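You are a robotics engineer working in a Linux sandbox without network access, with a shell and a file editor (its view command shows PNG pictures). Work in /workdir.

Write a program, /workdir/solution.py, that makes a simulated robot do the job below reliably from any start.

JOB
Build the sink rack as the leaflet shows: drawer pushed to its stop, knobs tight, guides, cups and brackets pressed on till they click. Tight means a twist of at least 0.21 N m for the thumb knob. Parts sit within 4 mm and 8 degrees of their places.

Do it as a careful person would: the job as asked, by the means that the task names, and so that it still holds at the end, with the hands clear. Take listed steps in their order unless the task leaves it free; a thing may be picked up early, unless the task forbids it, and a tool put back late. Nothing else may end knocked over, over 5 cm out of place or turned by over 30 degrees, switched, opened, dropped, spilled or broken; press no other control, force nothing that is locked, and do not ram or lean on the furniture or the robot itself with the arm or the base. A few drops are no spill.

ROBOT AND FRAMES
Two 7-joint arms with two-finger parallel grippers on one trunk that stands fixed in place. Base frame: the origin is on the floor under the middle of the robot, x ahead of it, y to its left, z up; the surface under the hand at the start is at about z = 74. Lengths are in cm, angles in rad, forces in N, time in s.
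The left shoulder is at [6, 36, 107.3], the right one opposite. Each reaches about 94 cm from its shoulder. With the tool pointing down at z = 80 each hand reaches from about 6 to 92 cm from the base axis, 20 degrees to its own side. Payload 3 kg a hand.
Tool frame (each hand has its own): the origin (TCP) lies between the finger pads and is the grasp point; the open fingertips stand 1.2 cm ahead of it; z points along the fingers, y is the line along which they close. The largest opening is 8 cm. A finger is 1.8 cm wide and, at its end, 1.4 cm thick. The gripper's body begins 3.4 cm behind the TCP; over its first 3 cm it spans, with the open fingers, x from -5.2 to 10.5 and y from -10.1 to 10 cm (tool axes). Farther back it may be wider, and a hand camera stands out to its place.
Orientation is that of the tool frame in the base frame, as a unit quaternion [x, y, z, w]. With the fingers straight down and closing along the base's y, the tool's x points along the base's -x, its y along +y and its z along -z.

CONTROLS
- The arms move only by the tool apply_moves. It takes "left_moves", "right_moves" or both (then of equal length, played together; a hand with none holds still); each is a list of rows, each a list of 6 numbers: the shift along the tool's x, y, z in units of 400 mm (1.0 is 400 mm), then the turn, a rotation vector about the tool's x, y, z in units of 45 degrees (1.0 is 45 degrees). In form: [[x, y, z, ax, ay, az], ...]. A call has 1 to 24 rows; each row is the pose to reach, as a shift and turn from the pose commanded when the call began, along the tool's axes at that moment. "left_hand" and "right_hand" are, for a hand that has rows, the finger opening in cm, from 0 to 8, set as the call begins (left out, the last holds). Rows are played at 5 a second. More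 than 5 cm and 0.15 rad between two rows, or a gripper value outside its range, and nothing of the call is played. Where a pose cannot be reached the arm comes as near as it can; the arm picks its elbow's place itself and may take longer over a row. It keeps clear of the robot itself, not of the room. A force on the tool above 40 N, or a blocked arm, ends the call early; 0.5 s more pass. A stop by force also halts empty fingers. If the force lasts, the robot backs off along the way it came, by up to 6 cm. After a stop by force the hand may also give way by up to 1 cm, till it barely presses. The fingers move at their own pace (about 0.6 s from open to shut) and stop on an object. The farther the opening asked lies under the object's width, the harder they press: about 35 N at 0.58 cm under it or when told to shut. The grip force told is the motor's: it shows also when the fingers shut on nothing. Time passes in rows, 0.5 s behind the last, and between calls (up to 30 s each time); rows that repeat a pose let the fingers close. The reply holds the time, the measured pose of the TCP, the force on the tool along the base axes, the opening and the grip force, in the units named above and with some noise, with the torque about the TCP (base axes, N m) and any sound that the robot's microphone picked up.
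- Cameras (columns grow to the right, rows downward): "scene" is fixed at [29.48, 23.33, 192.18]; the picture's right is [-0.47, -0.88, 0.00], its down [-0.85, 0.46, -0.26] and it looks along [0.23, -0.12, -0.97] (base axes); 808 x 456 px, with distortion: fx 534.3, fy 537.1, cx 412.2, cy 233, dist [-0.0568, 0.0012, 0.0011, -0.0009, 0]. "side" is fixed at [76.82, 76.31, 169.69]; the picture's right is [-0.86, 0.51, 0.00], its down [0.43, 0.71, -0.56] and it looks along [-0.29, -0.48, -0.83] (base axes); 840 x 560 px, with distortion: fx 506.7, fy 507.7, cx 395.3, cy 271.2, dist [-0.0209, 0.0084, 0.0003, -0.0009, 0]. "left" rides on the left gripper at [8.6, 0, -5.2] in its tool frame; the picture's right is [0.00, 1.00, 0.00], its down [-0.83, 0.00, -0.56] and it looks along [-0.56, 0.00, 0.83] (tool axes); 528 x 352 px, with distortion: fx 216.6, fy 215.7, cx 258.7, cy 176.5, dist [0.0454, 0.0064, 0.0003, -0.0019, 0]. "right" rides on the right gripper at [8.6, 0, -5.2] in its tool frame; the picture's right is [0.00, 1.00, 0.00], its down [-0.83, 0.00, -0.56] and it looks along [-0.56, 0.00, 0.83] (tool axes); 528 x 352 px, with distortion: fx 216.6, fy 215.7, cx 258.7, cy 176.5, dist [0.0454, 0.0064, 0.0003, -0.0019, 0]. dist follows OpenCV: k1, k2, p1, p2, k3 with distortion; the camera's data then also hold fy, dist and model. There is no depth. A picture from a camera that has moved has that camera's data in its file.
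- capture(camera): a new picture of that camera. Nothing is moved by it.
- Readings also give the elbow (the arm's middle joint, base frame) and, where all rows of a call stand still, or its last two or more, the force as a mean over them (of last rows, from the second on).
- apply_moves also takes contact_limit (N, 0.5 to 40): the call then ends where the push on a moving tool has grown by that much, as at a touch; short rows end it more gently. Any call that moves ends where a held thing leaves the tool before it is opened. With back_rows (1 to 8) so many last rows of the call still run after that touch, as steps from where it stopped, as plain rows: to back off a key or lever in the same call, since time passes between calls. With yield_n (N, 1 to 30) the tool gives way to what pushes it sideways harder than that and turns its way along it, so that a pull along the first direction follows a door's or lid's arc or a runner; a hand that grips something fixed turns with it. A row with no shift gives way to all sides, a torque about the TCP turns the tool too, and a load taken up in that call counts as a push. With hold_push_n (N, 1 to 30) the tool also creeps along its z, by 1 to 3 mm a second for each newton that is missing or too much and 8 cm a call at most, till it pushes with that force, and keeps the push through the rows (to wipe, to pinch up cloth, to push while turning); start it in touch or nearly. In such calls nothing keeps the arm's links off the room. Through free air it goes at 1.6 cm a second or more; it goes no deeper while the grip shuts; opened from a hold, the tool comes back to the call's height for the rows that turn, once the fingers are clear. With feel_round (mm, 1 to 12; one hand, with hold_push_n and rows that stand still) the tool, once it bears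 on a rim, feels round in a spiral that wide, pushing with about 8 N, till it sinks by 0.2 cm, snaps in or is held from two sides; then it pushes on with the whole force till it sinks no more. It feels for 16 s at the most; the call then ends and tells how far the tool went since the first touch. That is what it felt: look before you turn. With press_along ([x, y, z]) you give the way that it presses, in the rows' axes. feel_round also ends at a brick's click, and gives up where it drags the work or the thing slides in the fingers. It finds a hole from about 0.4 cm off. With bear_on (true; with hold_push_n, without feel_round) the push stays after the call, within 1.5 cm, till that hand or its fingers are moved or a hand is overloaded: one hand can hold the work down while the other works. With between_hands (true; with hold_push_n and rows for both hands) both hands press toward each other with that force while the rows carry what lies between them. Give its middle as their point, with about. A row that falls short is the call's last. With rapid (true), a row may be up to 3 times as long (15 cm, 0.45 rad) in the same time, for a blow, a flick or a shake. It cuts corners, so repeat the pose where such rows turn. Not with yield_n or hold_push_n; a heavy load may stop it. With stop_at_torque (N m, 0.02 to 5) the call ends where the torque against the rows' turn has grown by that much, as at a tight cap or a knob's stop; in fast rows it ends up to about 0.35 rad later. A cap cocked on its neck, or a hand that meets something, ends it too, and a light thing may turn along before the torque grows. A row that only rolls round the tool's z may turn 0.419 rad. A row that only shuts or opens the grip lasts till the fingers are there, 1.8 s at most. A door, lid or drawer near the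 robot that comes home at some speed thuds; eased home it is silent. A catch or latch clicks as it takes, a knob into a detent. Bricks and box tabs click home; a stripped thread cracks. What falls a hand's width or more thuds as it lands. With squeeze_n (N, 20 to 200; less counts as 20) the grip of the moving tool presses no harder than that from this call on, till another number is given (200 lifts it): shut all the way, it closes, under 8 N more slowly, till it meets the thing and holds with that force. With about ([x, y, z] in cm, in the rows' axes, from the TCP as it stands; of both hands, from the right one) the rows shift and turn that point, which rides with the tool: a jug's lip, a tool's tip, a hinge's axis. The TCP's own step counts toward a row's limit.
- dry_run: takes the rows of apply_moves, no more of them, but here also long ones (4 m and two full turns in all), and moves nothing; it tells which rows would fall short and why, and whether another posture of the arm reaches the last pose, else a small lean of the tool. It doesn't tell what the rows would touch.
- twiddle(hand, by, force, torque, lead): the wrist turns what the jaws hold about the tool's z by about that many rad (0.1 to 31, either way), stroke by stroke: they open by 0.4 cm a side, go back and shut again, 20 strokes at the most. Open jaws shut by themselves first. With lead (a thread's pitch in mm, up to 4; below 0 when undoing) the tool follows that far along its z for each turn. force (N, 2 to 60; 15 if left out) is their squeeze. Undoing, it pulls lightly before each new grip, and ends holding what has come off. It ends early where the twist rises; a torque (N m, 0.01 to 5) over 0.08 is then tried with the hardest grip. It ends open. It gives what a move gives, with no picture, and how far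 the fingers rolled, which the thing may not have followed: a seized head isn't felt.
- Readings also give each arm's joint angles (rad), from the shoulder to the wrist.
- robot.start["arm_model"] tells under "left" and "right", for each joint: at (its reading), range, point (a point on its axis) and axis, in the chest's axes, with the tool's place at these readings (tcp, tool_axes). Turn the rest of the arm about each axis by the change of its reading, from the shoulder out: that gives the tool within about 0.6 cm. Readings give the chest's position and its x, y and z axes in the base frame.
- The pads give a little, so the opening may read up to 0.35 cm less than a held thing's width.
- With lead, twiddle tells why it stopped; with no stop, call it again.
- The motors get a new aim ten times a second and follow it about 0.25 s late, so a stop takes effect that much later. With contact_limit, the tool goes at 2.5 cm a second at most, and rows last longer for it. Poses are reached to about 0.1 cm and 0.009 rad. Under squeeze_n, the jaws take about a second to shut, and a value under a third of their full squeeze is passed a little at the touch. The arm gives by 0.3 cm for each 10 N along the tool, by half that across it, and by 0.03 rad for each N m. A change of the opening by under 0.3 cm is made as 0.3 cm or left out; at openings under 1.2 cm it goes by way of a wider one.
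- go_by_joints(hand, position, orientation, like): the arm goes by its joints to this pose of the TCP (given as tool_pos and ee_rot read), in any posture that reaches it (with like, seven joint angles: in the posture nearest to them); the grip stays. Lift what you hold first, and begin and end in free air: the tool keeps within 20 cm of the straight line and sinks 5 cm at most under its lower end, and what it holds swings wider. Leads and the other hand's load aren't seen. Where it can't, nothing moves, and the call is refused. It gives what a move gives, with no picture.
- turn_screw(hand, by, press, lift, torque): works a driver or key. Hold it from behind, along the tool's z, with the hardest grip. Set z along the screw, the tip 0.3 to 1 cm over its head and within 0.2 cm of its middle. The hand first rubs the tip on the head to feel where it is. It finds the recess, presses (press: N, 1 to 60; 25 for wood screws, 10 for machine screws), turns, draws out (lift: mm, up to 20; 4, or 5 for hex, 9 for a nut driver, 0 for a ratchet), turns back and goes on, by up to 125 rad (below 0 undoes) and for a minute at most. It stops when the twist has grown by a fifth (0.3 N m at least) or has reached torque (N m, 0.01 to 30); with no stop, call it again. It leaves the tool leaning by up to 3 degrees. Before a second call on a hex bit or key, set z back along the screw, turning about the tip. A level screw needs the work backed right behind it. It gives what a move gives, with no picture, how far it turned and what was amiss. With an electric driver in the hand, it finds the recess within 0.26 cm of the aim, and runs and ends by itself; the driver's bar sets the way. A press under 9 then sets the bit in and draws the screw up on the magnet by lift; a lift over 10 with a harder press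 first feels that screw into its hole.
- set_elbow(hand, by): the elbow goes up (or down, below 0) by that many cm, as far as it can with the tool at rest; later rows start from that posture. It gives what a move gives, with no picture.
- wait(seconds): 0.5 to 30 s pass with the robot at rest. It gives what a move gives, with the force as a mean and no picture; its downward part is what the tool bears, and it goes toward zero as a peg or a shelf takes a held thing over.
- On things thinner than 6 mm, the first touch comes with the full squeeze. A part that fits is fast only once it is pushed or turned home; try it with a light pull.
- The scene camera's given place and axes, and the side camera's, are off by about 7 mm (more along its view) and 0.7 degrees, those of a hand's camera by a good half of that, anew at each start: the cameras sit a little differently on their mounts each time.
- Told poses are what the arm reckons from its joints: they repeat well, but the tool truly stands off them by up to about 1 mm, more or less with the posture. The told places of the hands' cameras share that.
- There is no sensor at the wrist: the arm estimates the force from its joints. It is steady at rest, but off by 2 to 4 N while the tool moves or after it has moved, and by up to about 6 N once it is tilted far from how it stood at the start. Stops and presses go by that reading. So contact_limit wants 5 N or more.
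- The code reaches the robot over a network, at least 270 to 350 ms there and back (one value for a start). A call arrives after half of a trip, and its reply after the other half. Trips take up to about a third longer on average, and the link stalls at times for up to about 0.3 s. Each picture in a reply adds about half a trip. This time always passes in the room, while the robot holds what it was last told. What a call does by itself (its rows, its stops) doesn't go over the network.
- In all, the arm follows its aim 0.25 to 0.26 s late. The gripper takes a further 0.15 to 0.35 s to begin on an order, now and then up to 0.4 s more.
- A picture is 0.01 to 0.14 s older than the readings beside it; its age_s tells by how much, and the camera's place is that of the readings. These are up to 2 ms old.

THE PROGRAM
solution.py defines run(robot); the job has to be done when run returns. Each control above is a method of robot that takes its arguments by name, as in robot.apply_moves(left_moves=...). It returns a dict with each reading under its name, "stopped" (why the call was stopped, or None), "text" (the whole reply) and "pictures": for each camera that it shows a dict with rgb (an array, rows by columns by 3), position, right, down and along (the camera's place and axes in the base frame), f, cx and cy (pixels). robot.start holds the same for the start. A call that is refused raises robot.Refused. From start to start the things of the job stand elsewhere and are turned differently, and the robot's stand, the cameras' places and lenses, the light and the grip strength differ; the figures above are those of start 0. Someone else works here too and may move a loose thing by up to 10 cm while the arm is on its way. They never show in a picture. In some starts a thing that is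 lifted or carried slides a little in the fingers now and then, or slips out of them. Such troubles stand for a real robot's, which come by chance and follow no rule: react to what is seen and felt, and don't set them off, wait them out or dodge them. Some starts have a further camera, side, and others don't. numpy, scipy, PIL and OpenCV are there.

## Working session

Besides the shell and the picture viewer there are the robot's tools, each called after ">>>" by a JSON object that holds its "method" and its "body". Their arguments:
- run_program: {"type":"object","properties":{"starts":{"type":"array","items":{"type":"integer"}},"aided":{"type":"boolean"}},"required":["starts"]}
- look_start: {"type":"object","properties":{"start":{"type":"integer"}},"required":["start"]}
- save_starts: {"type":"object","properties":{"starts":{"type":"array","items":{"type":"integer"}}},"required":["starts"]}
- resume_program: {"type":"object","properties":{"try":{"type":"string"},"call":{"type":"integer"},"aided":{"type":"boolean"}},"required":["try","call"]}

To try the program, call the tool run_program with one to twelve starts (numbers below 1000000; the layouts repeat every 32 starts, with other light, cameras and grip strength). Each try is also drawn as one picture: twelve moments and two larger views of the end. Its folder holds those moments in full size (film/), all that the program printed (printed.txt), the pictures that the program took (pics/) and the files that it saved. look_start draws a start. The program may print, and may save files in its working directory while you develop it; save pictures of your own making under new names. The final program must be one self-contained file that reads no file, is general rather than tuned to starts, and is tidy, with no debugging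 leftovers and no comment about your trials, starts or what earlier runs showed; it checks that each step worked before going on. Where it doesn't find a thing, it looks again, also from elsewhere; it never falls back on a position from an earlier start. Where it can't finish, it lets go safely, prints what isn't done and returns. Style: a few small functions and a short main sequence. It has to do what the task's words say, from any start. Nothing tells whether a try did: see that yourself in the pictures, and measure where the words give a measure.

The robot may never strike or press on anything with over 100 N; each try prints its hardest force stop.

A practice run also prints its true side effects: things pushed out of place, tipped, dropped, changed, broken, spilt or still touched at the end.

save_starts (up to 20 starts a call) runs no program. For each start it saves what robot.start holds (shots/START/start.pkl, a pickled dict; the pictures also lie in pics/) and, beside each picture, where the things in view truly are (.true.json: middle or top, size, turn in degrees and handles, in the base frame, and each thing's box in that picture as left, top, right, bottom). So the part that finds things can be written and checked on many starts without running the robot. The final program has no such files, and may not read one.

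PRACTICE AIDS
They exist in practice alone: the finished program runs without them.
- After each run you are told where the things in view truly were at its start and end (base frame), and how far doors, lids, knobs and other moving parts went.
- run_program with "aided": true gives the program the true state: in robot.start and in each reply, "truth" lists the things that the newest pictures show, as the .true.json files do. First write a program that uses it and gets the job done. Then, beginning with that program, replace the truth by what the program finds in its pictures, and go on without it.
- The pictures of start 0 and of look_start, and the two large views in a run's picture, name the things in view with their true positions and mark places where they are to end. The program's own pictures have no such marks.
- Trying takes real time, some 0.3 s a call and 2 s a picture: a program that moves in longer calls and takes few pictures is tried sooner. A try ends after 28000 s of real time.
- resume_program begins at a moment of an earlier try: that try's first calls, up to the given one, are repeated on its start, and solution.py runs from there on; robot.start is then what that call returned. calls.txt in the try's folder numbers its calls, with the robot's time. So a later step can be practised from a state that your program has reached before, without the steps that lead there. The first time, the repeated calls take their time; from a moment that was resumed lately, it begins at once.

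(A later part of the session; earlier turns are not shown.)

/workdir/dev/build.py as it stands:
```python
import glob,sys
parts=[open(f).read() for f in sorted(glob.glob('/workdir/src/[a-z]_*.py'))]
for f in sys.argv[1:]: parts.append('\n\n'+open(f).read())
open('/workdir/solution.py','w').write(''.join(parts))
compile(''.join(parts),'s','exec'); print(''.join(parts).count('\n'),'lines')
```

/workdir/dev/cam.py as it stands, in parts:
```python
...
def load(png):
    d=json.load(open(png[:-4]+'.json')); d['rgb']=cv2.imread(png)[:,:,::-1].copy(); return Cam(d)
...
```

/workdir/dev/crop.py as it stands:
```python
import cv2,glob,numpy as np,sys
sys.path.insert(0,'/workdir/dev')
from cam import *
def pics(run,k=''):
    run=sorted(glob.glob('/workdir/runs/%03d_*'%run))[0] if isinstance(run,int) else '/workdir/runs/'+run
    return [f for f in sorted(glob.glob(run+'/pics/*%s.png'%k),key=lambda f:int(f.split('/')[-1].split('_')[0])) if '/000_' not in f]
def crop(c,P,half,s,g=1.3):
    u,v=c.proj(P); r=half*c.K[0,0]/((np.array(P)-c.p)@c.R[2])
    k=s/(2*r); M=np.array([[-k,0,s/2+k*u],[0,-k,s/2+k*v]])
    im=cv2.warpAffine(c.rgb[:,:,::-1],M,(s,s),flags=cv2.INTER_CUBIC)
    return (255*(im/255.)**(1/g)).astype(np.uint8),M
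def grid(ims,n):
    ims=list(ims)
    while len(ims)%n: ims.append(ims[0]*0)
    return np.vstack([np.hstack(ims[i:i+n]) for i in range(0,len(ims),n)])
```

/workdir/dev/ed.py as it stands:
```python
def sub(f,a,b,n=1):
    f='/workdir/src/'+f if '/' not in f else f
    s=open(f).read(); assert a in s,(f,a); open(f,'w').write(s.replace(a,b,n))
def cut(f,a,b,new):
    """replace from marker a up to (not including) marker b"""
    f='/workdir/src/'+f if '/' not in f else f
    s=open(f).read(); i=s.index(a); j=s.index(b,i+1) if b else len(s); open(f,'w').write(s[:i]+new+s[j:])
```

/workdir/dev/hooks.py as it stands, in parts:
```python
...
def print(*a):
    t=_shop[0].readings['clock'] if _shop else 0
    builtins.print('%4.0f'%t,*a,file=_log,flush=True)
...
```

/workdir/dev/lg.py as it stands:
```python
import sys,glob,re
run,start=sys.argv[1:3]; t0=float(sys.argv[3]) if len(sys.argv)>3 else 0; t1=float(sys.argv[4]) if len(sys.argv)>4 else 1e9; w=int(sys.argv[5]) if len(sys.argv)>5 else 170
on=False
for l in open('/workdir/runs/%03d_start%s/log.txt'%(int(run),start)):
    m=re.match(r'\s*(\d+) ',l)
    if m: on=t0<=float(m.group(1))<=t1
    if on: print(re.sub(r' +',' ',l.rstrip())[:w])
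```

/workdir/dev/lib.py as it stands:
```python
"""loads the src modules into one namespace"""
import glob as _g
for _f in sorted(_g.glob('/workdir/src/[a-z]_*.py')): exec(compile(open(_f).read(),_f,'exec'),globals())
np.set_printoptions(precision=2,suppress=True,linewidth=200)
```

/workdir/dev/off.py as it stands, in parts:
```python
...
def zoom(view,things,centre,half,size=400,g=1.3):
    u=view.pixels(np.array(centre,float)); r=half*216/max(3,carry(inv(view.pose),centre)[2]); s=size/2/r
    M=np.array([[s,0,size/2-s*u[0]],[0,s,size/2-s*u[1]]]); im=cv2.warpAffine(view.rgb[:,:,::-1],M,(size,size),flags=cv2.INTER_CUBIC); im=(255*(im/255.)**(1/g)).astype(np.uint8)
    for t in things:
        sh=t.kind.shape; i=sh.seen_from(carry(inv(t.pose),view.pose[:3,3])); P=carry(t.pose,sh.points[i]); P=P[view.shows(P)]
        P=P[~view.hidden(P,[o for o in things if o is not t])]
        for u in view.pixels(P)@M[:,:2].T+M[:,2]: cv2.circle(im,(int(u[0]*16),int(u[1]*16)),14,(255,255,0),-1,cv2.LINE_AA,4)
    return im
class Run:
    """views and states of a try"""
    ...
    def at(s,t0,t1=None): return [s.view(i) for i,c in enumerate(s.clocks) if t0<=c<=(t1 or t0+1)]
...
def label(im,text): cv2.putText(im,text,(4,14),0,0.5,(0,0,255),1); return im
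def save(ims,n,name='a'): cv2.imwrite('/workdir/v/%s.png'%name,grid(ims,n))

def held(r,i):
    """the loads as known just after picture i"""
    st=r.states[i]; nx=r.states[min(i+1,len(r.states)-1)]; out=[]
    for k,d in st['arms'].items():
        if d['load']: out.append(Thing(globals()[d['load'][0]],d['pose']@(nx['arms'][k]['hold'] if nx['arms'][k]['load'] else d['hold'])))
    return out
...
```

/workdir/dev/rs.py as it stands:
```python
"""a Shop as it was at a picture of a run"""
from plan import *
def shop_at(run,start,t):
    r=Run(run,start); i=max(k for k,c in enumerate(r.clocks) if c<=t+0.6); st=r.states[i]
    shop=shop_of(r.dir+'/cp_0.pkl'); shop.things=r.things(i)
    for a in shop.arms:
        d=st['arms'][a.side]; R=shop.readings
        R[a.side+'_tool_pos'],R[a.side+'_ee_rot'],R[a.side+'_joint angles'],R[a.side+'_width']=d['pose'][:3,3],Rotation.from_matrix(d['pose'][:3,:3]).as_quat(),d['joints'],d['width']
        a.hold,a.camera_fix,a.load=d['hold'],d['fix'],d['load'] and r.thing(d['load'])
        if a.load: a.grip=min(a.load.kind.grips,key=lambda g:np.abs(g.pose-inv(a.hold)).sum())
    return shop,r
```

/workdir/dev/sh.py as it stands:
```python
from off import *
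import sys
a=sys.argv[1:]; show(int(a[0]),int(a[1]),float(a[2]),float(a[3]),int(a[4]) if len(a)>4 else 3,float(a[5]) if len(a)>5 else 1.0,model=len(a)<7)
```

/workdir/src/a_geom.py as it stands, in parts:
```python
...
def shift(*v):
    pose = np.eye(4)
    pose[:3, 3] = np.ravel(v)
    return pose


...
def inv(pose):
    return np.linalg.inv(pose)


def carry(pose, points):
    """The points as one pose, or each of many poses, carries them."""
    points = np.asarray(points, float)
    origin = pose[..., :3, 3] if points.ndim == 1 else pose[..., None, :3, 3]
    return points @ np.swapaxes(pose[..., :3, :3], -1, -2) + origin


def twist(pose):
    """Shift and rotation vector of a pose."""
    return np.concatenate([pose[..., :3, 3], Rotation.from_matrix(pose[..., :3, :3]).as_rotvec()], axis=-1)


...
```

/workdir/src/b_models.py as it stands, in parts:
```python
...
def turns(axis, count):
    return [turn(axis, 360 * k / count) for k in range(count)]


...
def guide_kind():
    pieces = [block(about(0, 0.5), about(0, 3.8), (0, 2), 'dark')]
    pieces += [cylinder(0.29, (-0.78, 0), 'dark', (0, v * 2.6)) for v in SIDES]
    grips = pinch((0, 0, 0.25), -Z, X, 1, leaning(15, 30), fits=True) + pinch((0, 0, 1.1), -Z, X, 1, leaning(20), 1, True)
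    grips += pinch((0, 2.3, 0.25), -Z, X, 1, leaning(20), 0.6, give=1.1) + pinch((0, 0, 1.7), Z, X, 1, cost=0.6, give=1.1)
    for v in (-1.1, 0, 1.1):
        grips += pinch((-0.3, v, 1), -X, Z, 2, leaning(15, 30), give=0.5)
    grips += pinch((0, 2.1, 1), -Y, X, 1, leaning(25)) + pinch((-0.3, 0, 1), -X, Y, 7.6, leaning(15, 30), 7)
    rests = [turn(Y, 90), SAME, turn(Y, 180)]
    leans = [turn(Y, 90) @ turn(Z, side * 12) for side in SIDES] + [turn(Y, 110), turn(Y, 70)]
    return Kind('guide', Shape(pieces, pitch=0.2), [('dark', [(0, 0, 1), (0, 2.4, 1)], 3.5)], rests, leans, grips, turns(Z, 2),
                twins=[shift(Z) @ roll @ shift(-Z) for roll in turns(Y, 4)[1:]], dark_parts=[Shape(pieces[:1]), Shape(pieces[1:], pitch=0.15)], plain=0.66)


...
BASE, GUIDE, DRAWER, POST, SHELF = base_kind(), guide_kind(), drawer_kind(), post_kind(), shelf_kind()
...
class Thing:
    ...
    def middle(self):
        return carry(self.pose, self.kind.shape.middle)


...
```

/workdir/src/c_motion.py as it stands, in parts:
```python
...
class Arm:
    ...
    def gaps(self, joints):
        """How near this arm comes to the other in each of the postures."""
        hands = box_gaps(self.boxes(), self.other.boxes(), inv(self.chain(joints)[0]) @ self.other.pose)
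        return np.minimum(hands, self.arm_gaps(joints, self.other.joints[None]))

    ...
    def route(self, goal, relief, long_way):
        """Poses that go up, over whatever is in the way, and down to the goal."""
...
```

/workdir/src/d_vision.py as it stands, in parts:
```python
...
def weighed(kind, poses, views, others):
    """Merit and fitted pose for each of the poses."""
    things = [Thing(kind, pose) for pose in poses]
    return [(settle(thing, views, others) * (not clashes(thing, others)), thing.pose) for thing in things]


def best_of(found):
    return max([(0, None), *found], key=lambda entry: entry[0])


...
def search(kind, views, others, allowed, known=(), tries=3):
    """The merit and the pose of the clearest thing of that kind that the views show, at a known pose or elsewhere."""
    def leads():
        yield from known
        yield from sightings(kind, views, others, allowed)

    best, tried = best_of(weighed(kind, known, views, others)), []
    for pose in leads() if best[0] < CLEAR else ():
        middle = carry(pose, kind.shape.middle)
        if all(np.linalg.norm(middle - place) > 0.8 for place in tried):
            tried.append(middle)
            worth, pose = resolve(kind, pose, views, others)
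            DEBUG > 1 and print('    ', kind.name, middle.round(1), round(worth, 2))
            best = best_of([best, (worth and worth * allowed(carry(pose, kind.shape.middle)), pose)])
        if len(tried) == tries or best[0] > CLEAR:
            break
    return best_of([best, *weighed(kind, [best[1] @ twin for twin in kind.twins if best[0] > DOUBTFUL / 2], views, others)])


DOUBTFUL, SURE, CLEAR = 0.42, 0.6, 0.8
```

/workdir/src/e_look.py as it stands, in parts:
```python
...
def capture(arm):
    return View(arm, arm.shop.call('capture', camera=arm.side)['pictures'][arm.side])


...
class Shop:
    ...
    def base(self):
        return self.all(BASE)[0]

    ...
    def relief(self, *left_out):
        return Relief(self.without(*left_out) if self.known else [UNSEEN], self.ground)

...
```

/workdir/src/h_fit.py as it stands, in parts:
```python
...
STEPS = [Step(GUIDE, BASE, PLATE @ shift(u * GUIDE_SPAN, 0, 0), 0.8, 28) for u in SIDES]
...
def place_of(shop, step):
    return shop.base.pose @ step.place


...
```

View /workdir/v/a.png

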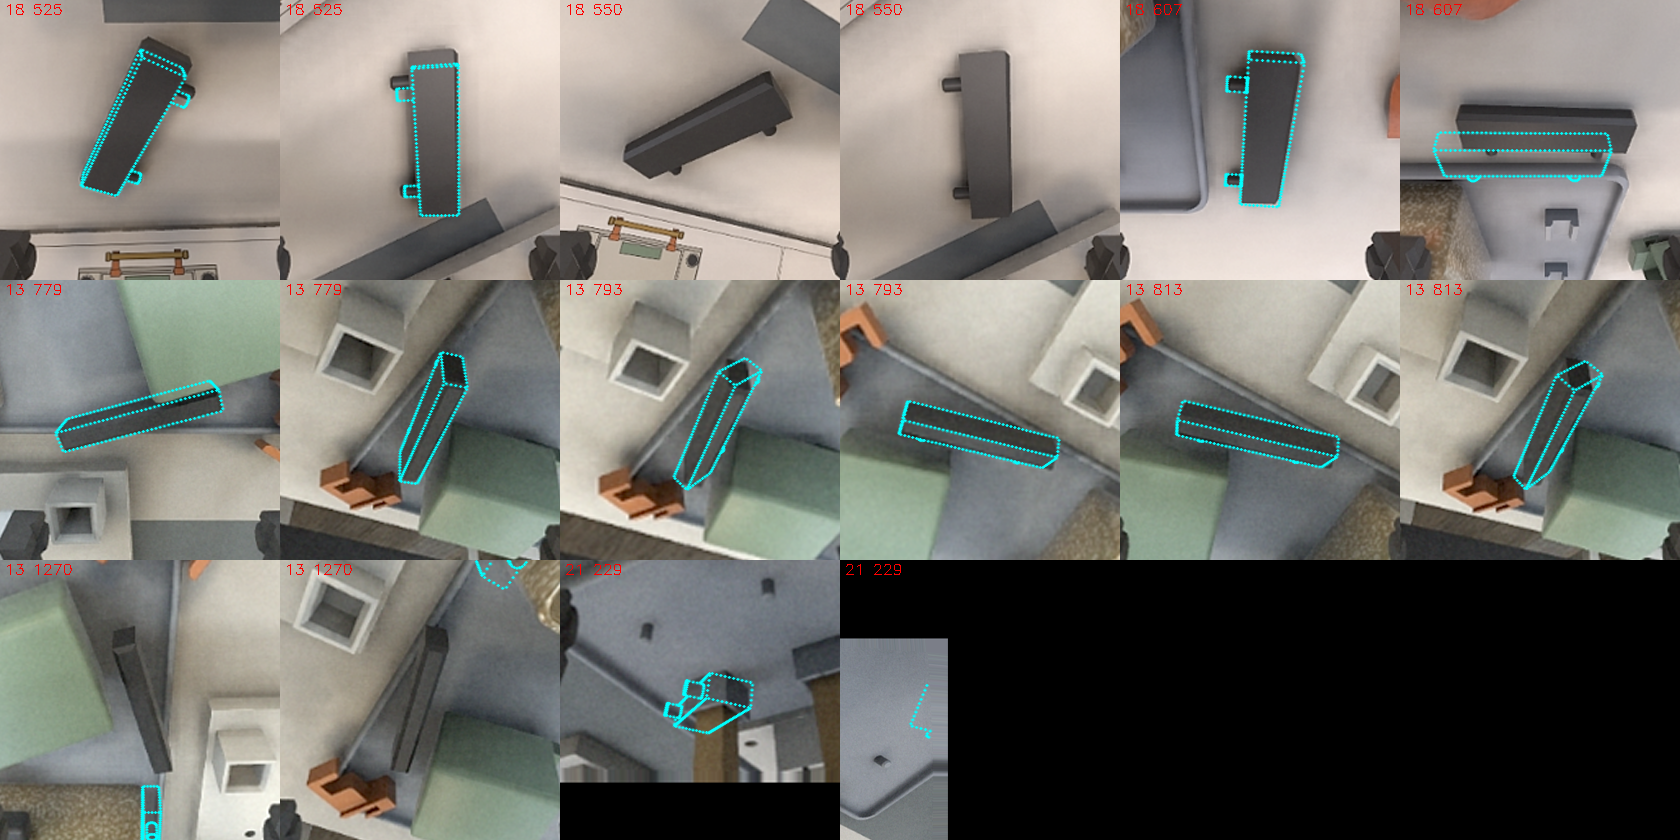

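```bash
cd /workdir/dev; python - <<'E'
from ed import *
sub('b_models.py',"for roll in turns(Y, 4)[1:]]","for roll in turns(Y, 8)[1:]]")
sub('d_vision.py','''    return best_of([best, *weighed(kind, [best[1] @ twin for twin in kind.twins if best[0] > DOUBTFUL / 2], views, others)])''',
'''    twin = best_of(weighed(kind, [best[1] @ twin for twin in kind.twins if best[1] is not None], views, others))
    return twin if twin[0] > 1.08 * best[0] else best''')
E
python lg.py 21 31 330 880 150 | grep -v meeting
```

```text
 337 front 1.25
 337 shift [0.02 0.15]
 344 clasp right 1.1 1.08 29.2 [ 0.9 -0.3 2.9] 0.04
 347 held right 1 1.08 [0. 0.] [-0. -0. -0.01 0.29 0.54 0.04]
 347 put down bracket [ 80.1 -23.4 75. ]
 361 touch [0.73 0.38] [2. 1.6 1.4] ose now lies on the row's line, as far along as the tool got
 373 the robot refused: it found no way there; nothing moved
 390 inspect cup [78.4 6.5 76.4] 2 0.98 [0. 0.3]
 390 pick cup [78.4 6.5 76.4] left [ 0. 3.8 -4.3] 5.6 0.7 0.4 0.4 1.2 [ 0.09 0.05 -0.99]
 392 front 0.93
 392 shift [0.04 0.79]
 399 clasp left 5.6 5.57 29.7 [-0.5 0.6 2.8] -0.01
 402 held left 1 5.57 [0.46 0.41] [-0.05 -0.04 -0.02 0.4 0.05 0.45]
 402 put down cup [79.7 20.7 74.7]
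 411 touch [0.56 0.46] [-0.1 -0.8 1.7] ose now lies on the row's line, as far along as the tool got
 425 inspect guide [ 76.2 -38. 75.6] 2 0.8 [0.1 1.3]
 425 pick guide [ 76.2 -38. 75.6] right [0. 0. 1.4] 1 0.7 1.5 1.5 0.45 [-0.02 0.04 -1. ]
 434 front 0.84
 434 shift [0.03 0.2 ]
 440 clasp right 1 0.95 28.9 [ 0.7 -0.3 2.7] 0.02
 444 held right 1 0.95 [0. 0.] [-0.12 0. -0.04 0.35 0.06 -0.1 ]
 444 options right 0.0 6.0 90
 453 rack 0.37 0.61 [ 0.03 -0.04 0.02 0.01 0.04 -0.11]
 453 held right 1 0.95 [0.57 0.58] [-0.11 0. -0.05 0.27 0.13 -0. ]
 456 rack 0.32 0.52 [ 0.01 0.02 -0.01 -0.02 0.03 0.06]
 461 height [ 0.01 0.04 -0.07]
 464 SOUND heard: snap
 464 press 14.0 {} heard: snap
 464 height [ 0. 0.02 -0.18]
 474 rack 0.39 0.42 [ 0.03 -0.04 -0.02 -0. 0.04 -0.11]
 474 check guide 0.82 1 [-0.05 0.04 -0.13 -0.24 0.98 0.19] 0.14 1.0
 476 CHECKPOINT 1 196
 485 inspect guide [ 41.7 -30.6 74.5] 2 0.94 [0. 0.]
 485 pick guide [ 41.8 -30.6 74.5] left [-0.9 -1.1 1. ] 2 0.4 11.0 3.0 0.5 [-0. 0. -1.]
 499 front 1.21
 499 shift [0.04 0.44]
 506 clasp left 2 1.92 28.5 [0.1 0.4 1.9] -0.02
 509 held left 1 1.92 [0.72 0.7 ] [-0.02 -0. 0.05 0.07 -0.13 -0.01]
 509 options left inf 8.0 90
 530 held left 2 1.92 [0.6 0.6] [ 0.03 0. -0. 0.7 -0.2 0.01]
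 538 clasp right 1 0.97 28.9 [-0.2 -1.5 2.3] -0.07
 542 held right 2 0.97 [0.49 0.44] [ 0.01 0. 0.05 0.06 -0.33 0.21]
 546 options right inf 5.0 11
 556 held right 2 0.97 [0.3 0.32] [-0.1 -0. -0.02 -0.05 -0.58 -0.1 ]
 563 clasp left 1 0.91 29.5 [-0.7 0.5 1.8] 0.03
 568 held left 2 0.91 [0.34 0.34] [ 0.03 -0.03 -0.01 0.04 0.76 0.34]
 572 options left 0.0 8.0 90
 581 rack 0.51 0.63 [-0.1 0.08 -0.01 -0.02 -0.03 0.12]
 581 held left 1 0.89 [0.36 0.52] [ 0.1 -0.01 0.07 0.06 -0.96 -0.2 ] [-0.18 -0.01 0.89 0.07 3.43 -0.2 ] SLID
 581 held left 1 0.89 [0.37 0.45] [ 0.11 -0.01 0.07 0.06 -1.05 -0.22] [-0.33 -0.01 1.15 -0.01 4.58 -0.01] SLID
 585 rack 0.43 0.55 [ 0. -0.04 -0.02 0.04 0.01 0.03]
 590 touch [0.38 0.13] [-1.7 0.5 0.7] ose now lies on the row's line, as far along as the tool got
 590 height [ 0.11 -0.05 0.15]
 594 press 14.0 {}
 597 press 28 {}
 600 press 28 {}
 600 height [ 0.22 -0.24 -0.02]
 604 rack 0.59 0.58 [ 0.01 0. 0.01 -0.05 0.01 0.03]
 604 held left 1 0.89 [0.4 0.55] [-0.05 -0. -0.06 -0.08 0.54 0.13] [ 0. 0.01 -0.26 0.13 3.81 -0.09] SLID
 609 rack 0.52 0.53 [ 0. -0.01 0. 0.01 -0.01 0.01]
 614 touch [0.64 0.39] [0. 0.8 3.2] ose now lies on the row's line, as far along as the tool got
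 614 height [ 0.04 -0.02 0.43]
 617 press 14.0 {}
 620 press 28 {}
 624 press 28 {}
 624 height [ 0.19 -0.21 0.18]
 628 rack 0.55 0.66 [ 0.02 0. -0.04 -0. -0.01 0.02]
 628 held left 1 0.91 [0.44 0.57] [-0.07 -0.01 -0.09 0.11 1.02 -0.21] [-0.25 -0.01 0.25 0.25 9.99 -0.27] SLID
 632 rack 0.46 0.59 [-0. -0. 0.01 0.02 -0.01 -0.03]
 637 height [-0.04 -0.01 -0.11]
 641 press 14.0 {}
 644 press 28 {}
 647 press 28 {}
 647 height [-0.05 -0.12 -0.33]
 649 put down guide [75.6 -1.4 74.8]
 653 the guide has left the left hand
 681 gather guide 0.64 [ 38.3 -36.7 75.5]
 696 inspect guide [ 38.3 -36.7 75.5] 2 0.34 [ 12.3 104.7]
 703 inspect guide [ 38.3 -36.7 75.5] 2 0.16 [ 5.6 173.6]
 703 gather guide 1.09 [64.5 -5. 75.8]
 717 inspect guide [64.5 -5. 75.8] 2 0.86 [0. 5.1]
 723 inspect guide [64.5 -5. 75.8] 2 0.83 [0. 0.2]
 723 pick guide [64.5 -5. 75.8] left [-1.1 1.1 1. ] 2 0.7 9.0 0.8 0.31 [ 0.01 -0.08 -1. ]
 735 front 1.03
 735 shift [0.01 0.11]
 742 clasp left 2 1.94 28.8 [ 0.7 -0.4 2.5] 0.01
 745 held left 1 1.94 [0.55 0.56] [-0.08 -0.03 -0.01 -0.36 -0.41 0.14]
 745 options left inf 8.2 91
 765 held left 2 1.92 [0.47 0.32] [ 0. -0.02 -0.07 -0.42 0.05 -0. ]
 772 clasp right 1 0.93 29.1 [-0.5 -1.5 1.4] 0.02
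 776 held right 2 0.93 [0.51 0.51] [-0.07 0. 0.08 -0.51 -0.22 -0.35]
 780 options right inf 5.2 10
 800 held right 2 0.93 [0.45 0.27] [-0. -0. 0.1 0.63 -0.45 -0. ]
 807 clasp left 1 0.91 29.2 [0.9 0.3 1.5] -0.02
 812 held left 2 0.91 [0.41 0.31] [ 0.05 -0.06 -0.26 0.5 -0.33 1. ]
 816 options left 1.1 8.2 91
 824 rack 0.53 0.66 [ 0.04 0.19 0.04 -0.02 0.01 0.37]
 824 held left 1 0.91 [0.57 0.46] [ 0.02 0.02 -0.04 0.02 0.47 -0.5 ]
 827 rack 0.47 0.57 [-0.02 -0.03 -0.01 -0.04 0. 0.04]
 832 touch [1.14 0.33] [-0.3 -0.2 1.2] ose now lies on the row's line, as far along as the tool got
 832 height [ 0.04 -0.05 0.93]
 844 STOP 366 stopped in row 4 (left hand): it sank and bears again, or is held from two sides; the commanded pose is now the measured one
 844 press 10 {'feel_round': 4} the left tool went since the first touch: [-0.66, 0.44, -0.49] | stopped in row 4 (left hand): it sank and bears again
 848 rack 0.48 0.64 [-0.09 -0.13 -0. -0.01 -0.02 -0.68]
 848 held left 1 0.91 [0.58 0.42] [-0. 0.03 -0.03 -0.09 1.14 -0.51]
 852 rack 0.46 0.59 [ 0.01 -0.02 0. -0. 0.01 -0.02]
 857 touch [1.12 0.2 ] [-0.4 -0.9 0.9] ose now lies on the row's line, as far along as the tool got
 857 height [0.06 0. 0.91]
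 862 SOUND heard: snap
 862 STOP 377 stopped in row 4 (left hand): it sank and bears again, or is held from two sides; the commanded pose is now the measured one
 862 press 10 {'feel_round': 4} the left tool went since the first touch: [-0.2, 0.12, -0.91] | heard: snap | stopped in row 4 (left hand): it sank an
 862 height [ 0. 0. -0.03]
 872 rack 0.4 0.5 [-0.07 -0.05 0.01 -0.03 -0.14 -0.31]
 872 check guide 0.89 2 [ 0.01 -0.01 -0.08 -0.1 -0.99 0.69] 0.08 1.2
 874 CHECKPOINT 2 385
```

```bash
cd /workdir/dev; cat > t_h.py <<'E'
from off import *
import sys
run,s,t0,t1=int(sys.argv[1]),int(sys.argv[2]),float(sys.argv[3]),float(sys.argv[4]); r=Run(run,s); ims=[]
for v in r.at(t0,t1):
    h=held(r,v.i); c=h[0].middle if h else carry(v.tool,(0,0,3))
    ims.append(label(zoom(v,h if len(sys.argv)<7 else [],c,float(sys.argv[5]),300,1.3),'%d %s'%(v.clock,v.arm.side)))
save(ims,6)
E
python t_h.py 21 31 555 650 6
```

```text
(no output)
```

View /workdir/v/a.png

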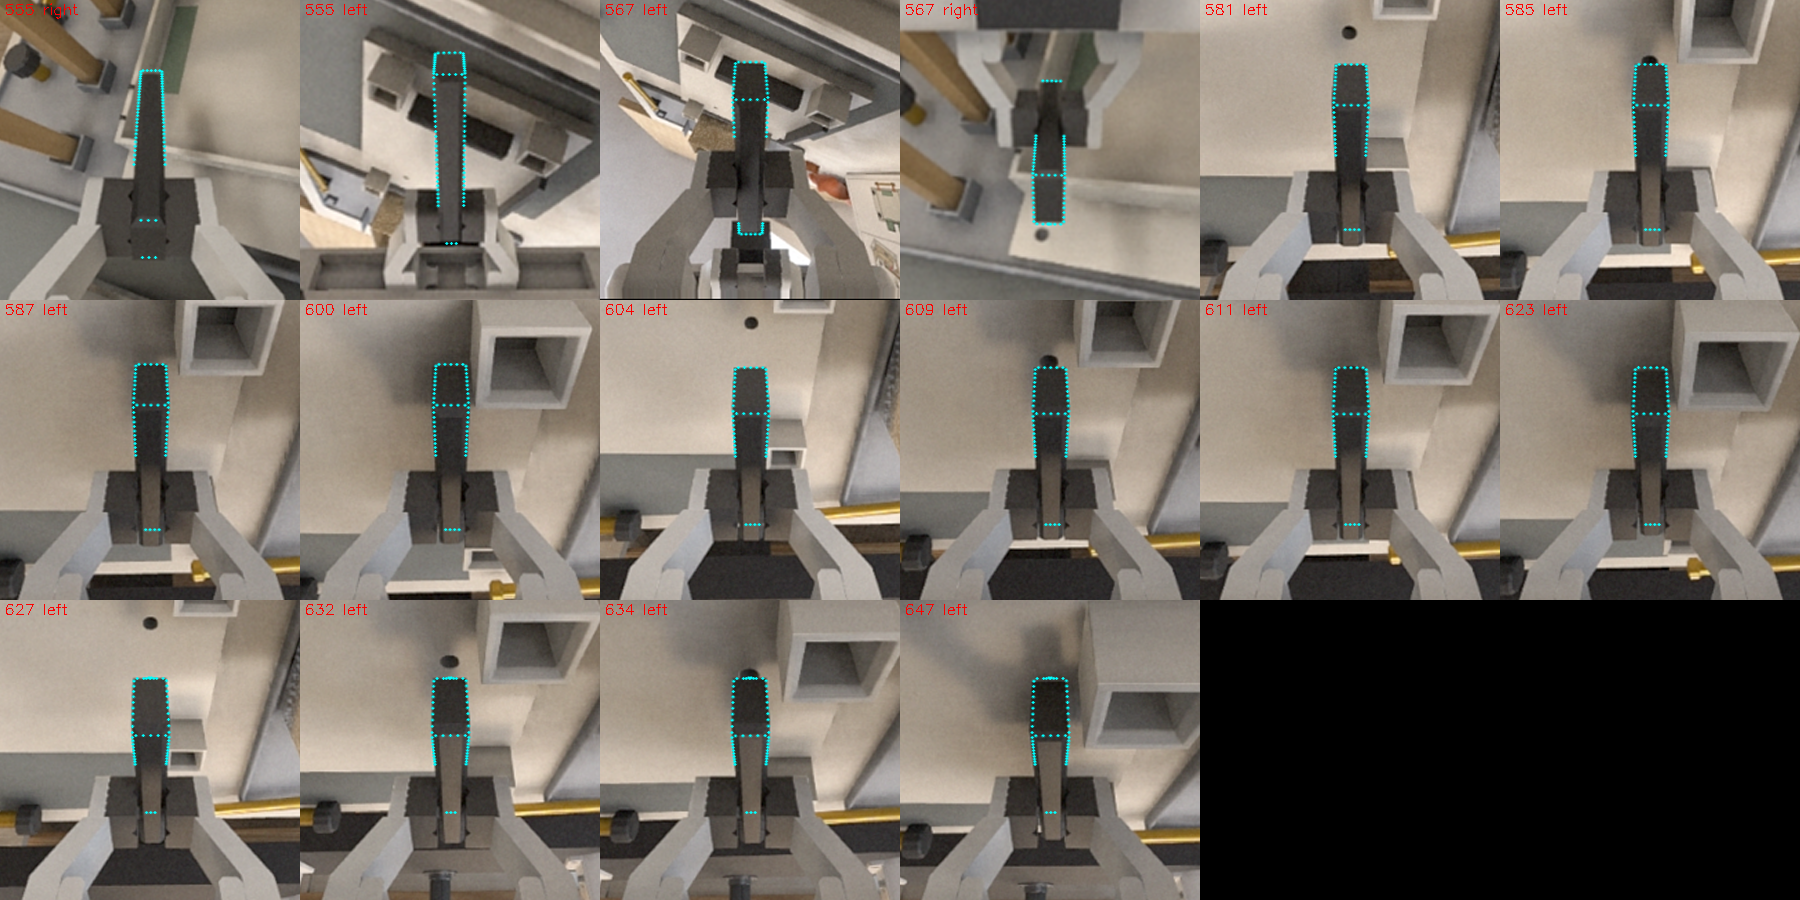

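```bash
cd /workdir/dev; cat > hs.py <<'E'
import re,glob,sys,collections
out=collections.defaultdict(list)
for f in sorted(glob.glob('/workdir/runs/%03d_start*/log.txt'%int(sys.argv[1]))):
    s=f.split('start')[1].split('/')[0]; kind=None; cur=None
    for l in open(f):
        m=re.search(r'pick (\w+)',l)
        if m: kind=m.group(1); cur=None
        m=re.search(r'height \[(.*?)\]',l)
        if m:
            if cur is None: cur=[s+':']; out[kind].append(cur)
            cur.append('%.2f'%float(m.group(1).split()[2]))
        elif cur is not None:
            if 'SOUND' in l: cur.append('*')
            elif 'feel_round' in l: cur.append('F')
            elif ' rack ' in l and cur[-1]!='/': cur.append('/')
            elif 'SLID' in l: cur.append('S')
for k,v in out.items(): print(k,' | '.join(' '.join(c).rstrip('/ ') for c in v))
E
python hs.py 21; python lg.py 21 24 0 4000 160 | grep -E "SLID|left the|has slid|thud"; python lg.py 21 2 0 4000 160 | grep -E "SLID|left the|has slid|thud";  python lg.py 21 26 0 4000 160 | grep -E "SLID|left the|has slid|thud"
```

```text
guide 0: 0.07 * -0.03 | 0: 0.91 * F 0.07 | 2: 0.10 * -0.03 | 2: 0.66 * F -0.09 | 21: 0.02 * -0.07 | 21: 0.83 * F 0.04 | 24: 0.08 * -0.04 | 24: 0.10 * -0.04 | 25: 0.15 * 0.03 | 25: 0.03 * -0.09 | 26: -0.14 -0.23 * * / -0.17 -0.28 * * / 0.43 * -0.33 | 26: 0.43 0.38 / 0.37 0.35 / S / 0.45 * -0.46 | 28: 0.19 * 0.07 | 28: 0.12 * -0.00 | 30: -0.02 * -0.13 | 30: -0.01 * -0.12 | 31: -0.07 * -0.18 | 31: 0.15 -0.02 / S / 0.43 0.18 / S / -0.11 -0.33 | 31: 0.93 F / 0.91 * F -0.03
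drawer 0: -0.05 -0.10 | 2: -0.04 -0.02 | 21: -0.02 -0.02 | 24: 1.51 * 0.56 / * -0.12 -0.19 | 25: 0.22 0.22 | 26: 1.46 0.75
post 0: 0.09 0.08 | 0: 0.07 0.07 | 0: 0.13 0.12 | 0: -0.07 -0.09 | 2: -0.08 -0.10 | 2: -0.00 -0.01 | 2: 0.02 0.01 | 2: 0.08 0.07 | 21: -0.08 -0.09 | 21: 0.03 0.02 | 21: -0.07 -0.10 | 21: 0.12 0.09 | 24: 0.02 0.03 | 24: 0.02 0.01 | 24: 0.18 0.17 | 24: 0.12 0.10 | 25: -0.00 -0.00 | 25: -0.05 -0.06 | 25: 0.08 0.08 | 25: 0.01 -0.00
shelf 2: 0.05 0.04 | 24: 0.16 0.14
knob 2: 0.55 | 2: 1.18 F | 2: 0.66 | 24: 0.55 | 24: 0.64 | 24: 0.71 | 24: 1.03 F
bracket 2: 0.07 0.27 0.10 0.24 0.09 * -0.04 | 2: 0.07 0.08 0.09 0.28 0.23 0.10 * -0.05 | 24: 0.11 0.28 0.10 0.21 0.09 * -0.04 | 24: 0.14 0.14 0.33 0.34 0.15 * 0.02
cup 2: 0.11 0.13 0.21 0.27 0.10 * -0.07 | 2: 0.17 0.18 0.18 0.19 0.35 0.20 * 0.00 | 24: 0.17 0.19 0.17 0.36 0.27 0.16 * -0.02 | 24: 0.29 0.21 0.21 0.26 0.45 0.24 * 0.05
rod 2: -0.12 -0.20 | 24: 0.04 -0.02
1662 held left 2 1.44 [0.11 0.31] [ 0.16 -0.02 0.07 0.18 -0.48 0.32] [-1.01 -0.03 0.08 0.24 10.47 0.1 ] SLID
 771 the post has left the left hand
 982 held left 1 2.64 [0.45 0.56] [-0.03 0.01 -0.01 -0.02 0.25 0.09] [-0.06 0.01 -0.08 -0.02 9.23 0.01] SLID
 996 held left 2 2.64 [0.38 0.47] [-0.03 -0. -0.01 0.01 0.69 0.22] [ 1.000e-02 3.000e-02 -1.000e-01 -1.100e-01 1.021e+01 -5.400e-01] SLID
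1590 the knob has left the right hand
1593 SOUND heard: thud
2870 the bracket has slid in the fingers
2951 the bracket has slid in the fingers
 576 the guide has left the right hand
 688 held right 1 0.94 [0.25 0.42] [-0.01 -0.02 0.01 0.09 0.97 -0.13] [-0.72 -0.04 -0.79 0.21 11.96 -0.09] SLID
 688 held right 1 0.94 [0.24 0.38] [-0.06 -0.02 -0.09 0.09 -1.82 -0.1 ] [-1.23 -0.03 -0.14 0.16 11.38 0.25] SLID
 692 the guide has slid in the fingers
 796 held right 1 0.92 [0.35 0.63] [ 0.19 0. -0.05 -0.1 -0.23 0.25] [ 0.32 0. -0.07 -0.1 -1.21 0.06] SLID
```

```bash
cd /workdir/dev; python lg.py 21 28 590 700 200; python lg.py 21 16 250 480 160 | grep -v inspect; grep -n "refused" ../runs/021_start*/log.txt | cut -c1-190
```

```text
 605 inspect drawer [ 77.8 -24. 77.4] 2 0.75 [0.2 0.4]
 605 pick drawer [ 77.7 -23.9 77.4] right [8.1 0. 5.1] 0.25 1.0 0.6 0.3 0.45 [ 0. -0. -1.]
 611 front 0.78
 611 shift [0.04 0.03]
 617 clasp right 0.25 0.28 29.1 [-0.7 -0.4 1.4] -0.03
 620 held right 1 0.28 [0.27 0.22] [-0.13 0.02 -0.11 -0.04 0.78 0.51]
 620 options right 0.0 inf 0
 623 STOP 271 stopped in row 7 (right hand): the force on the tool passed its limit at 40 N (the readings are from after the stop); the commanded pose is now the me
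 623 the right arm was stopped: stopped in row 7 (right hand): the force on the tool passed its limit at 40 N (the readings are from after the stop); the commanded pose is now the measured one
 623 options right 0.0 inf 0
 625 SOUND heard: thud, thud, thud
 625 rack 0.04 0.0 [-0.71 -0.1 -0. 0. -0.01 0.79]
 636 find rack 0.26 0.5 [7.64 9.08]
 636 the rack is not to be seen where it stood
 636 options right 0.0 inf 0
 644 rack 0.04 0.0 [-0.71 -0.08 0. 0. -0.01 0.71]
 655 find rack 0.25 0.54 [7.65 9.05]
 655 the rack is not to be seen where it stood
 655 options right 0.0 inf 0
 664 rack 0.03 0.0 [-0.73 0.01 -0. 0. -0.01 0.62]
 674 find rack 0.24 0.51 [7.65 8.91]
 674 the rack is not to be seen where it stood
 674 options right 0.0 inf 0
 683 rack 0.04 0.0 [-0.73 -0. 0. 0. -0.01 0.63]
 693 find rack 0.25 0.57 [7.63 9.23]
 693 the rack is not to be seen where it stood
 693 options right 0.0 inf 0
 267 CHECKPOINT 0 102
 267 drag base [76.2 10.7 75.9] [-5.2 3. 0. ] [-0. 0. -1.]
 276 front 1.1
 276 shift [0.04 0.08]
 283 touch [0.56 0.17] [-0.2 0.5 0. ] ose now lies on the row's line, as far along as the tool got
 286 STOP 109 stopped in row 15 (left hand): the force on the tool passed its limit at 40 N (the readings are from after the stop); the commanded pose is now th
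 286 press 16 {} stops so far: 1, the hardest at 40 N | stopped in row 15 (left hand): the force on the tool passed its limit at 40 N (the readings are from aft
 298 find rack 0.22 1.19 [4.08 0.05]
 298 rack 0.49 0.6 [ 0. -0. 0.02 0.09 -0.06 -0.01]
 298 drag base [74.5 11.6 75.9] [-2.8 2.8 0. ] [ 0. 0. -1.]
 307 front 1.13
 307 shift [0.04 0.09]
 314 touch [0.54 0.15] [-0.3 0.6 0.6] ose now lies on the row's line, as far along as the tool got
 318 press 16 {} stops so far: 1, the hardest at 40 N
 330 find rack 1.29 1.29 [0.93 0.08]
 330 rack 0.51 0.59 [ 0. 0.01 -0.02 0.08 0.03 -0.01]
 341 pick guide [89.2 -9.1 74.5] left [0. 0. 1.4] 1 0.7 inf 0.0 0.45 [-1. 0.03 -0. ]
 341 there is no way to take the guide
 351 pick guide [89.2 -9.1 74.5] left [0. 0. 1.4] 1 0.7 inf 0.0 0.45 [-1. 0.02 -0. ]
 351 there is no way to take the guide
 361 pick guide [ 91.2 -20.4 74.4] left [0. 0. 1.4] 1 0.7 inf 0.0 0.45 [-0.91 0.39 0.11]
 361 there is no way to take the guide
 370 pick guide [ 91.2 -20.5 74.5] left [0. 0. 1.4] 1 0.7 inf 0.0 0.45 [-0.92 0.39 -0. ]
 370 there is no way to take the guide
 380 pick guide [ 91.2 -20.4 74.5] left [0. 0. 1.4] 1 0.7 inf 0.0 0.45 [-0.92 0.39 -0. ]
 380 there is no way to take the guide
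 391 pick guide [89.3 -9.1 74.5] left [0. 0. 1.4] 1 0.7 inf 0.0 0.45 [-1. 0.01 -0. ]
 391 there is no way to take the guide
 394 CHECKPOINT 1 157
 403 failed [0] cpu 115 MB 199
../runs/021_start0/log.txt:204: 986 the robot refused: it found no way there; nothing moved
../runs/021_start0/log.txt:209:1012 the robot refused: it found no way there; nothing moved
../runs/021_start0/log.txt:214:1037 the robot refused: it found no way there; nothing moved
../runs/021_start0/log.txt:219:1063 the robot refused: it found no way there; nothing moved
../runs/021_start0/log.txt:224:1089 the robot refused: it found no way there; nothing moved
../runs/021_start0/log.txt:225:1094 the robot refused: row 1 steps farther than a row can; nothing moved
../runs/021_start2/log.txt:388:2804 the robot refused: it found no way there; nothing moved
../runs/021_start2/log.txt:389:2807 the robot refused: it found no way there; nothing moved
../runs/021_start2/log.txt:414:2936 the robot refused: it found no way there; nothing moved
../runs/021_start25/log.txt:232:1223 the robot refused: row 1 steps farther than a row can; nothing moved
../runs/021_start26/log.txt:200:1032 the robot refused: row 1 steps farther than a row can; nothing moved
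../runs/021_start28/log.txt:126: 701 the robot refused: row 1 steps farther than a row can; nothing moved
../runs/021_start30/log.txt:135: 807 the robot refused: row 1 steps farther than a row can; nothing moved
../runs/021_start31/log.txt:48: 373 the robot refused: it found no way there; nothing moved
```

```bash
cd /workdir/dev; grep -nE "^ *(269|270|271|272) " ../runs/021_start28/calls.txt | cut -c1-900; ls ../runs/021_start28 ../runs/021_start28/film; python sh.py 21 28 609 637 3 1.0
```

```text
269:269 620.4 s apply_moves
270:270 620.7 s capture
271:271 623.2 s apply_moves
272:272 625.0 s apply_moves
../runs/021_start28:
calls.txt
cp_0.pkl
cp_1.pkl
cp_2.pkl
cp_3.pkl
end.pkl
film
film.png
log.txt
pics
printed.txt
solution.py
states.pkl

../runs/021_start28/film:
00_0s.png
01_28s.png
02_85s.png
03_103s.png
04_138s.png
05_204s.png
06_256s.png
07_321s.png
08_399s.png
09_473s.png
10_589s.png
11_718s.png
```

View /workdir/v/a.png

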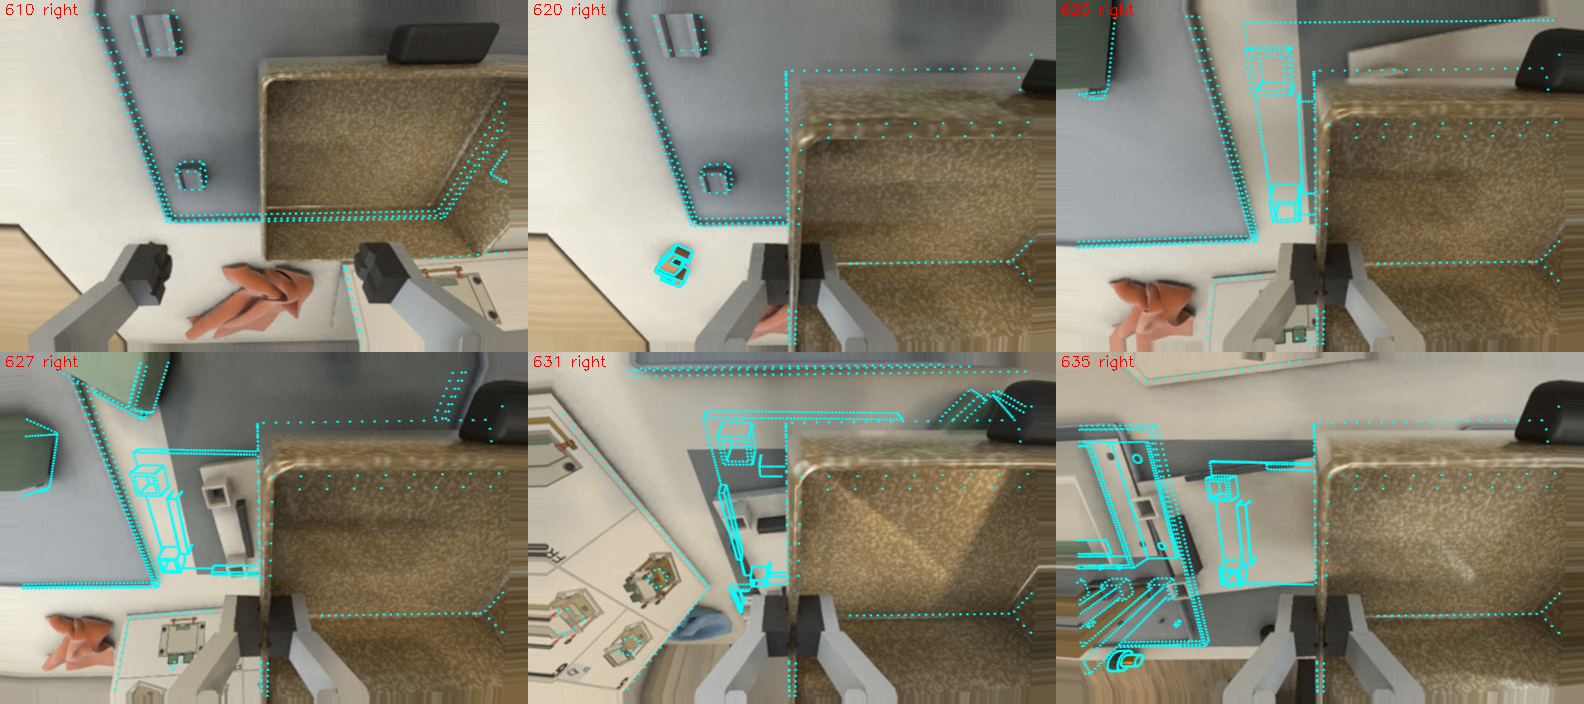

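```bash
cd /workdir/dev; cat > t_28.py <<'E'
from rs import *
shop,r=shop_at(21,28,620.7); arm=shop.holder; st=STEPS[2]
print([(a.side,a.pose[:3,3].round(1)) for a in shop.arms], shop.base.middle)
goal=place_of(shop,st)@shift(0,st.aside,st.depth+4.5)@inv(arm.hold)
poses,joints,miss=arm.route(goal,shop.relief(),False); print(miss,arm.gaps(joints).min())
for p in poses: print(p[:3,3].round(1), carry(p@arm.hold,DRAWER.shape.corners).min(0).round(1),carry(p@arm.hold,DRAWER.shape.corners).max(0).round(1))
for t in shop.things: print(t.kind.name,t.middle.round(1),end='; ')
pickle.dump(poses,open('/workdir/v/p28.pkl','wb'))
E
python t_28.py
cat > m_28.py <<'E'
def run(robot):
    import pickle
    poses=pickle.load(open('/workdir/v/p28.pkl','rb')); s=robot.start
    def pose():
        p=shift(s['right_tool_pos']); p[:3,:3]=Rotation.from_quat(s['right_ee_rot']).as_matrix(); return p
    for k in range(0,len(poses),2):
        rows=twist(inv(pose())@np.array(poses[k:k+2]))/np.repeat([40,np.pi/4],3)
        s=robot.apply_moves(right_moves=rows.tolist()); print(k,s['clock'],s['right_tool_pos'],s['right_wrist_force'],s['stopped'],[l for l in s['text'].split('\n') if 'heard' in l])
        robot.capture(camera='scene'); robot.capture(camera='right')
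        if s['stopped']: break
E
cd ..; python dev/build.py dev/m_28.py
```

```text
[('left', array([ 40. ,  52.1, 112. ])), ('right', array([ 78.4, -32. ,  85. ]))] [74.04  1.31 75.87]
0.0024054303919279845 31.97324129390796
[ 77.8 -28.9  85.8] [ 69.8 -29.1  80.7] [ 84.5 -12.4  86.7]
[ 77.3 -25.7  86.5] [ 69.3 -25.9  81.5] [84.  -9.3 87.5]
[ 76.7 -22.6  86.6] [ 68.7 -22.8  81.5] [83.5 -6.1 87.6]
[ 76.1 -19.4  86.7] [ 68.2 -19.7  81.6] [83.  -2.9 87.6]
[ 75.6 -16.3  86.7] [ 67.6 -16.5  81.6] [82.5  0.2 87.7]
[ 75.  -13.1  86.8] [ 67.1 -13.4  81.7] [81.9  3.4 87.8]
[ 74.5 -10.   86.9] [ 66.5 -10.3  81.8] [81.4  6.6 87.8]
[73.9 -6.8 86.9] [66.  -7.1 81.8] [80.9  9.7 87.9]
base [74.   1.3 75.9]; post [65.4 23.4 81.4]; post [65.3 42.6 81.4]; post [65.3 36.2 81.4]; post [65.4 29.8 81.4]; shelf [77.4 33.1 76.1]; leaflet [100.2  -0.4  87.7]; tray [ 70.1 -27.7  75.6]; tray [70.3 33.  75. ]; cup [58.2 -9.2 76.4]; cup [ 65.3 -22.3  76.9]; rod [ 56.9 -27.7  75.6]; bracket [ 92.7 -44.8  74.8]; bracket [ 60.5 -48.5  74.8]; knob [84.3 49.3 75.3]; knob [60.2 47.3 75.7]; knob [51.8 32.4 75.4]; knob [55.8  8.7 75.4]; guide [74.2 10.2 76. ]; guide [73.7 -7.6 76. ]; 2249 lines
```

>>> {"method": "resume_program", "body": {"try": "021_start28", "call": 270}}

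```text
start 28: the program ran to its end; ended at 624 s after 3 calls; force stops 0; side effects: none; picture: runs/022_start28/film.png
truly, at the start (base frame, cm): rack base middle [74.0, 1.3, 75.9], turned -92.0 degrees; rack drawer middle [77.7, -24.0, 77.4], turned -90.0 degrees; rack post middle [65.3, 42.6, 81.4], turned -90.0 degrees; rack post middle [65.3, 36.2, 81.4], turned -90.0 degrees; rack post middle [65.3, 29.8, 81.4], turned -90.0 degrees; rack post middle [65.3, 23.4, 81.4], turned -90.0 degrees; rack shelf middle [77.3, 33.0, 76.0], turned -90.0 degrees; rag rod middle [57.2, -28.0, 75.7], turned -90.0 degrees; drawer guide middle [71.8, -35.3, 74.9], turned 89.0 degrees; drawer guide middle [75.0, -49.3, 74.5], turned 70.0 degrees; thumb knob middle [84.3, 49.3, 75.3], turned -143.0 degrees; thumb knob middle [60.2, 47.4, 75.7], turned 128.0 degrees; thumb knob middle [51.8, 32.5, 75.4], turned 180.0 degrees; thumb knob middle [56.7, 3.5, 75.4], turned -177.0 degrees; brush cup middle [58.3, -9.2, 76.4], turned 61.0 degrees; rail bracket middle [60.6, -48.5, 74.8], turned 160.0 degrees
truly, at the end (base frame, cm): rack base middle [74.0, 1.3, 75.9], turned -92.0 degrees; rack drawer middle [76.6, -19.9, 77.8], turned -92.0 degrees; rack post middle [65.3, 42.6, 81.4], turned -90.0 degrees; rack post middle [65.3, 36.2, 81.4], turned -90.0 degrees; rack post middle [65.3, 29.8, 81.4], turned -90.0 degrees; rack post middle [65.3, 23.4, 81.4], turned -90.0 degrees; rack shelf middle [77.3, 33.0, 76.0], turned -90.0 degrees; rag rod middle [57.2, -28.0, 75.7], turned -90.0 degrees; drawer guide middle [73.7, -7.6, 76.0], turned 88.0 degrees; drawer guide middle [74.2, 10.2, 76.0], turned -92.0 degrees; thumb knob middle [84.3,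 49.3, 75.3], turned -143.0 degrees; thumb knob middle [60.2, 47.4, 75.7], turned 128.0 degrees; thumb knob middle [51.8, 32.5, 75.4], turned 180.0 degrees; thumb knob middle [55.8, 8.8, 75.4], turned -90.0 degrees; brush cup middle [58.3, -9.2, 76.4], turned 61.0 degrees; rail bracket middle [60.6, -48.5, 74.8], turned 160.0 degrees
0 622.4 [77.37, -25.72, 86.59] [-0.1, -0.6, 0.5] stopped in row 2 (right hand): the held thing left the tool; the commanded pose is now the measured one []
```

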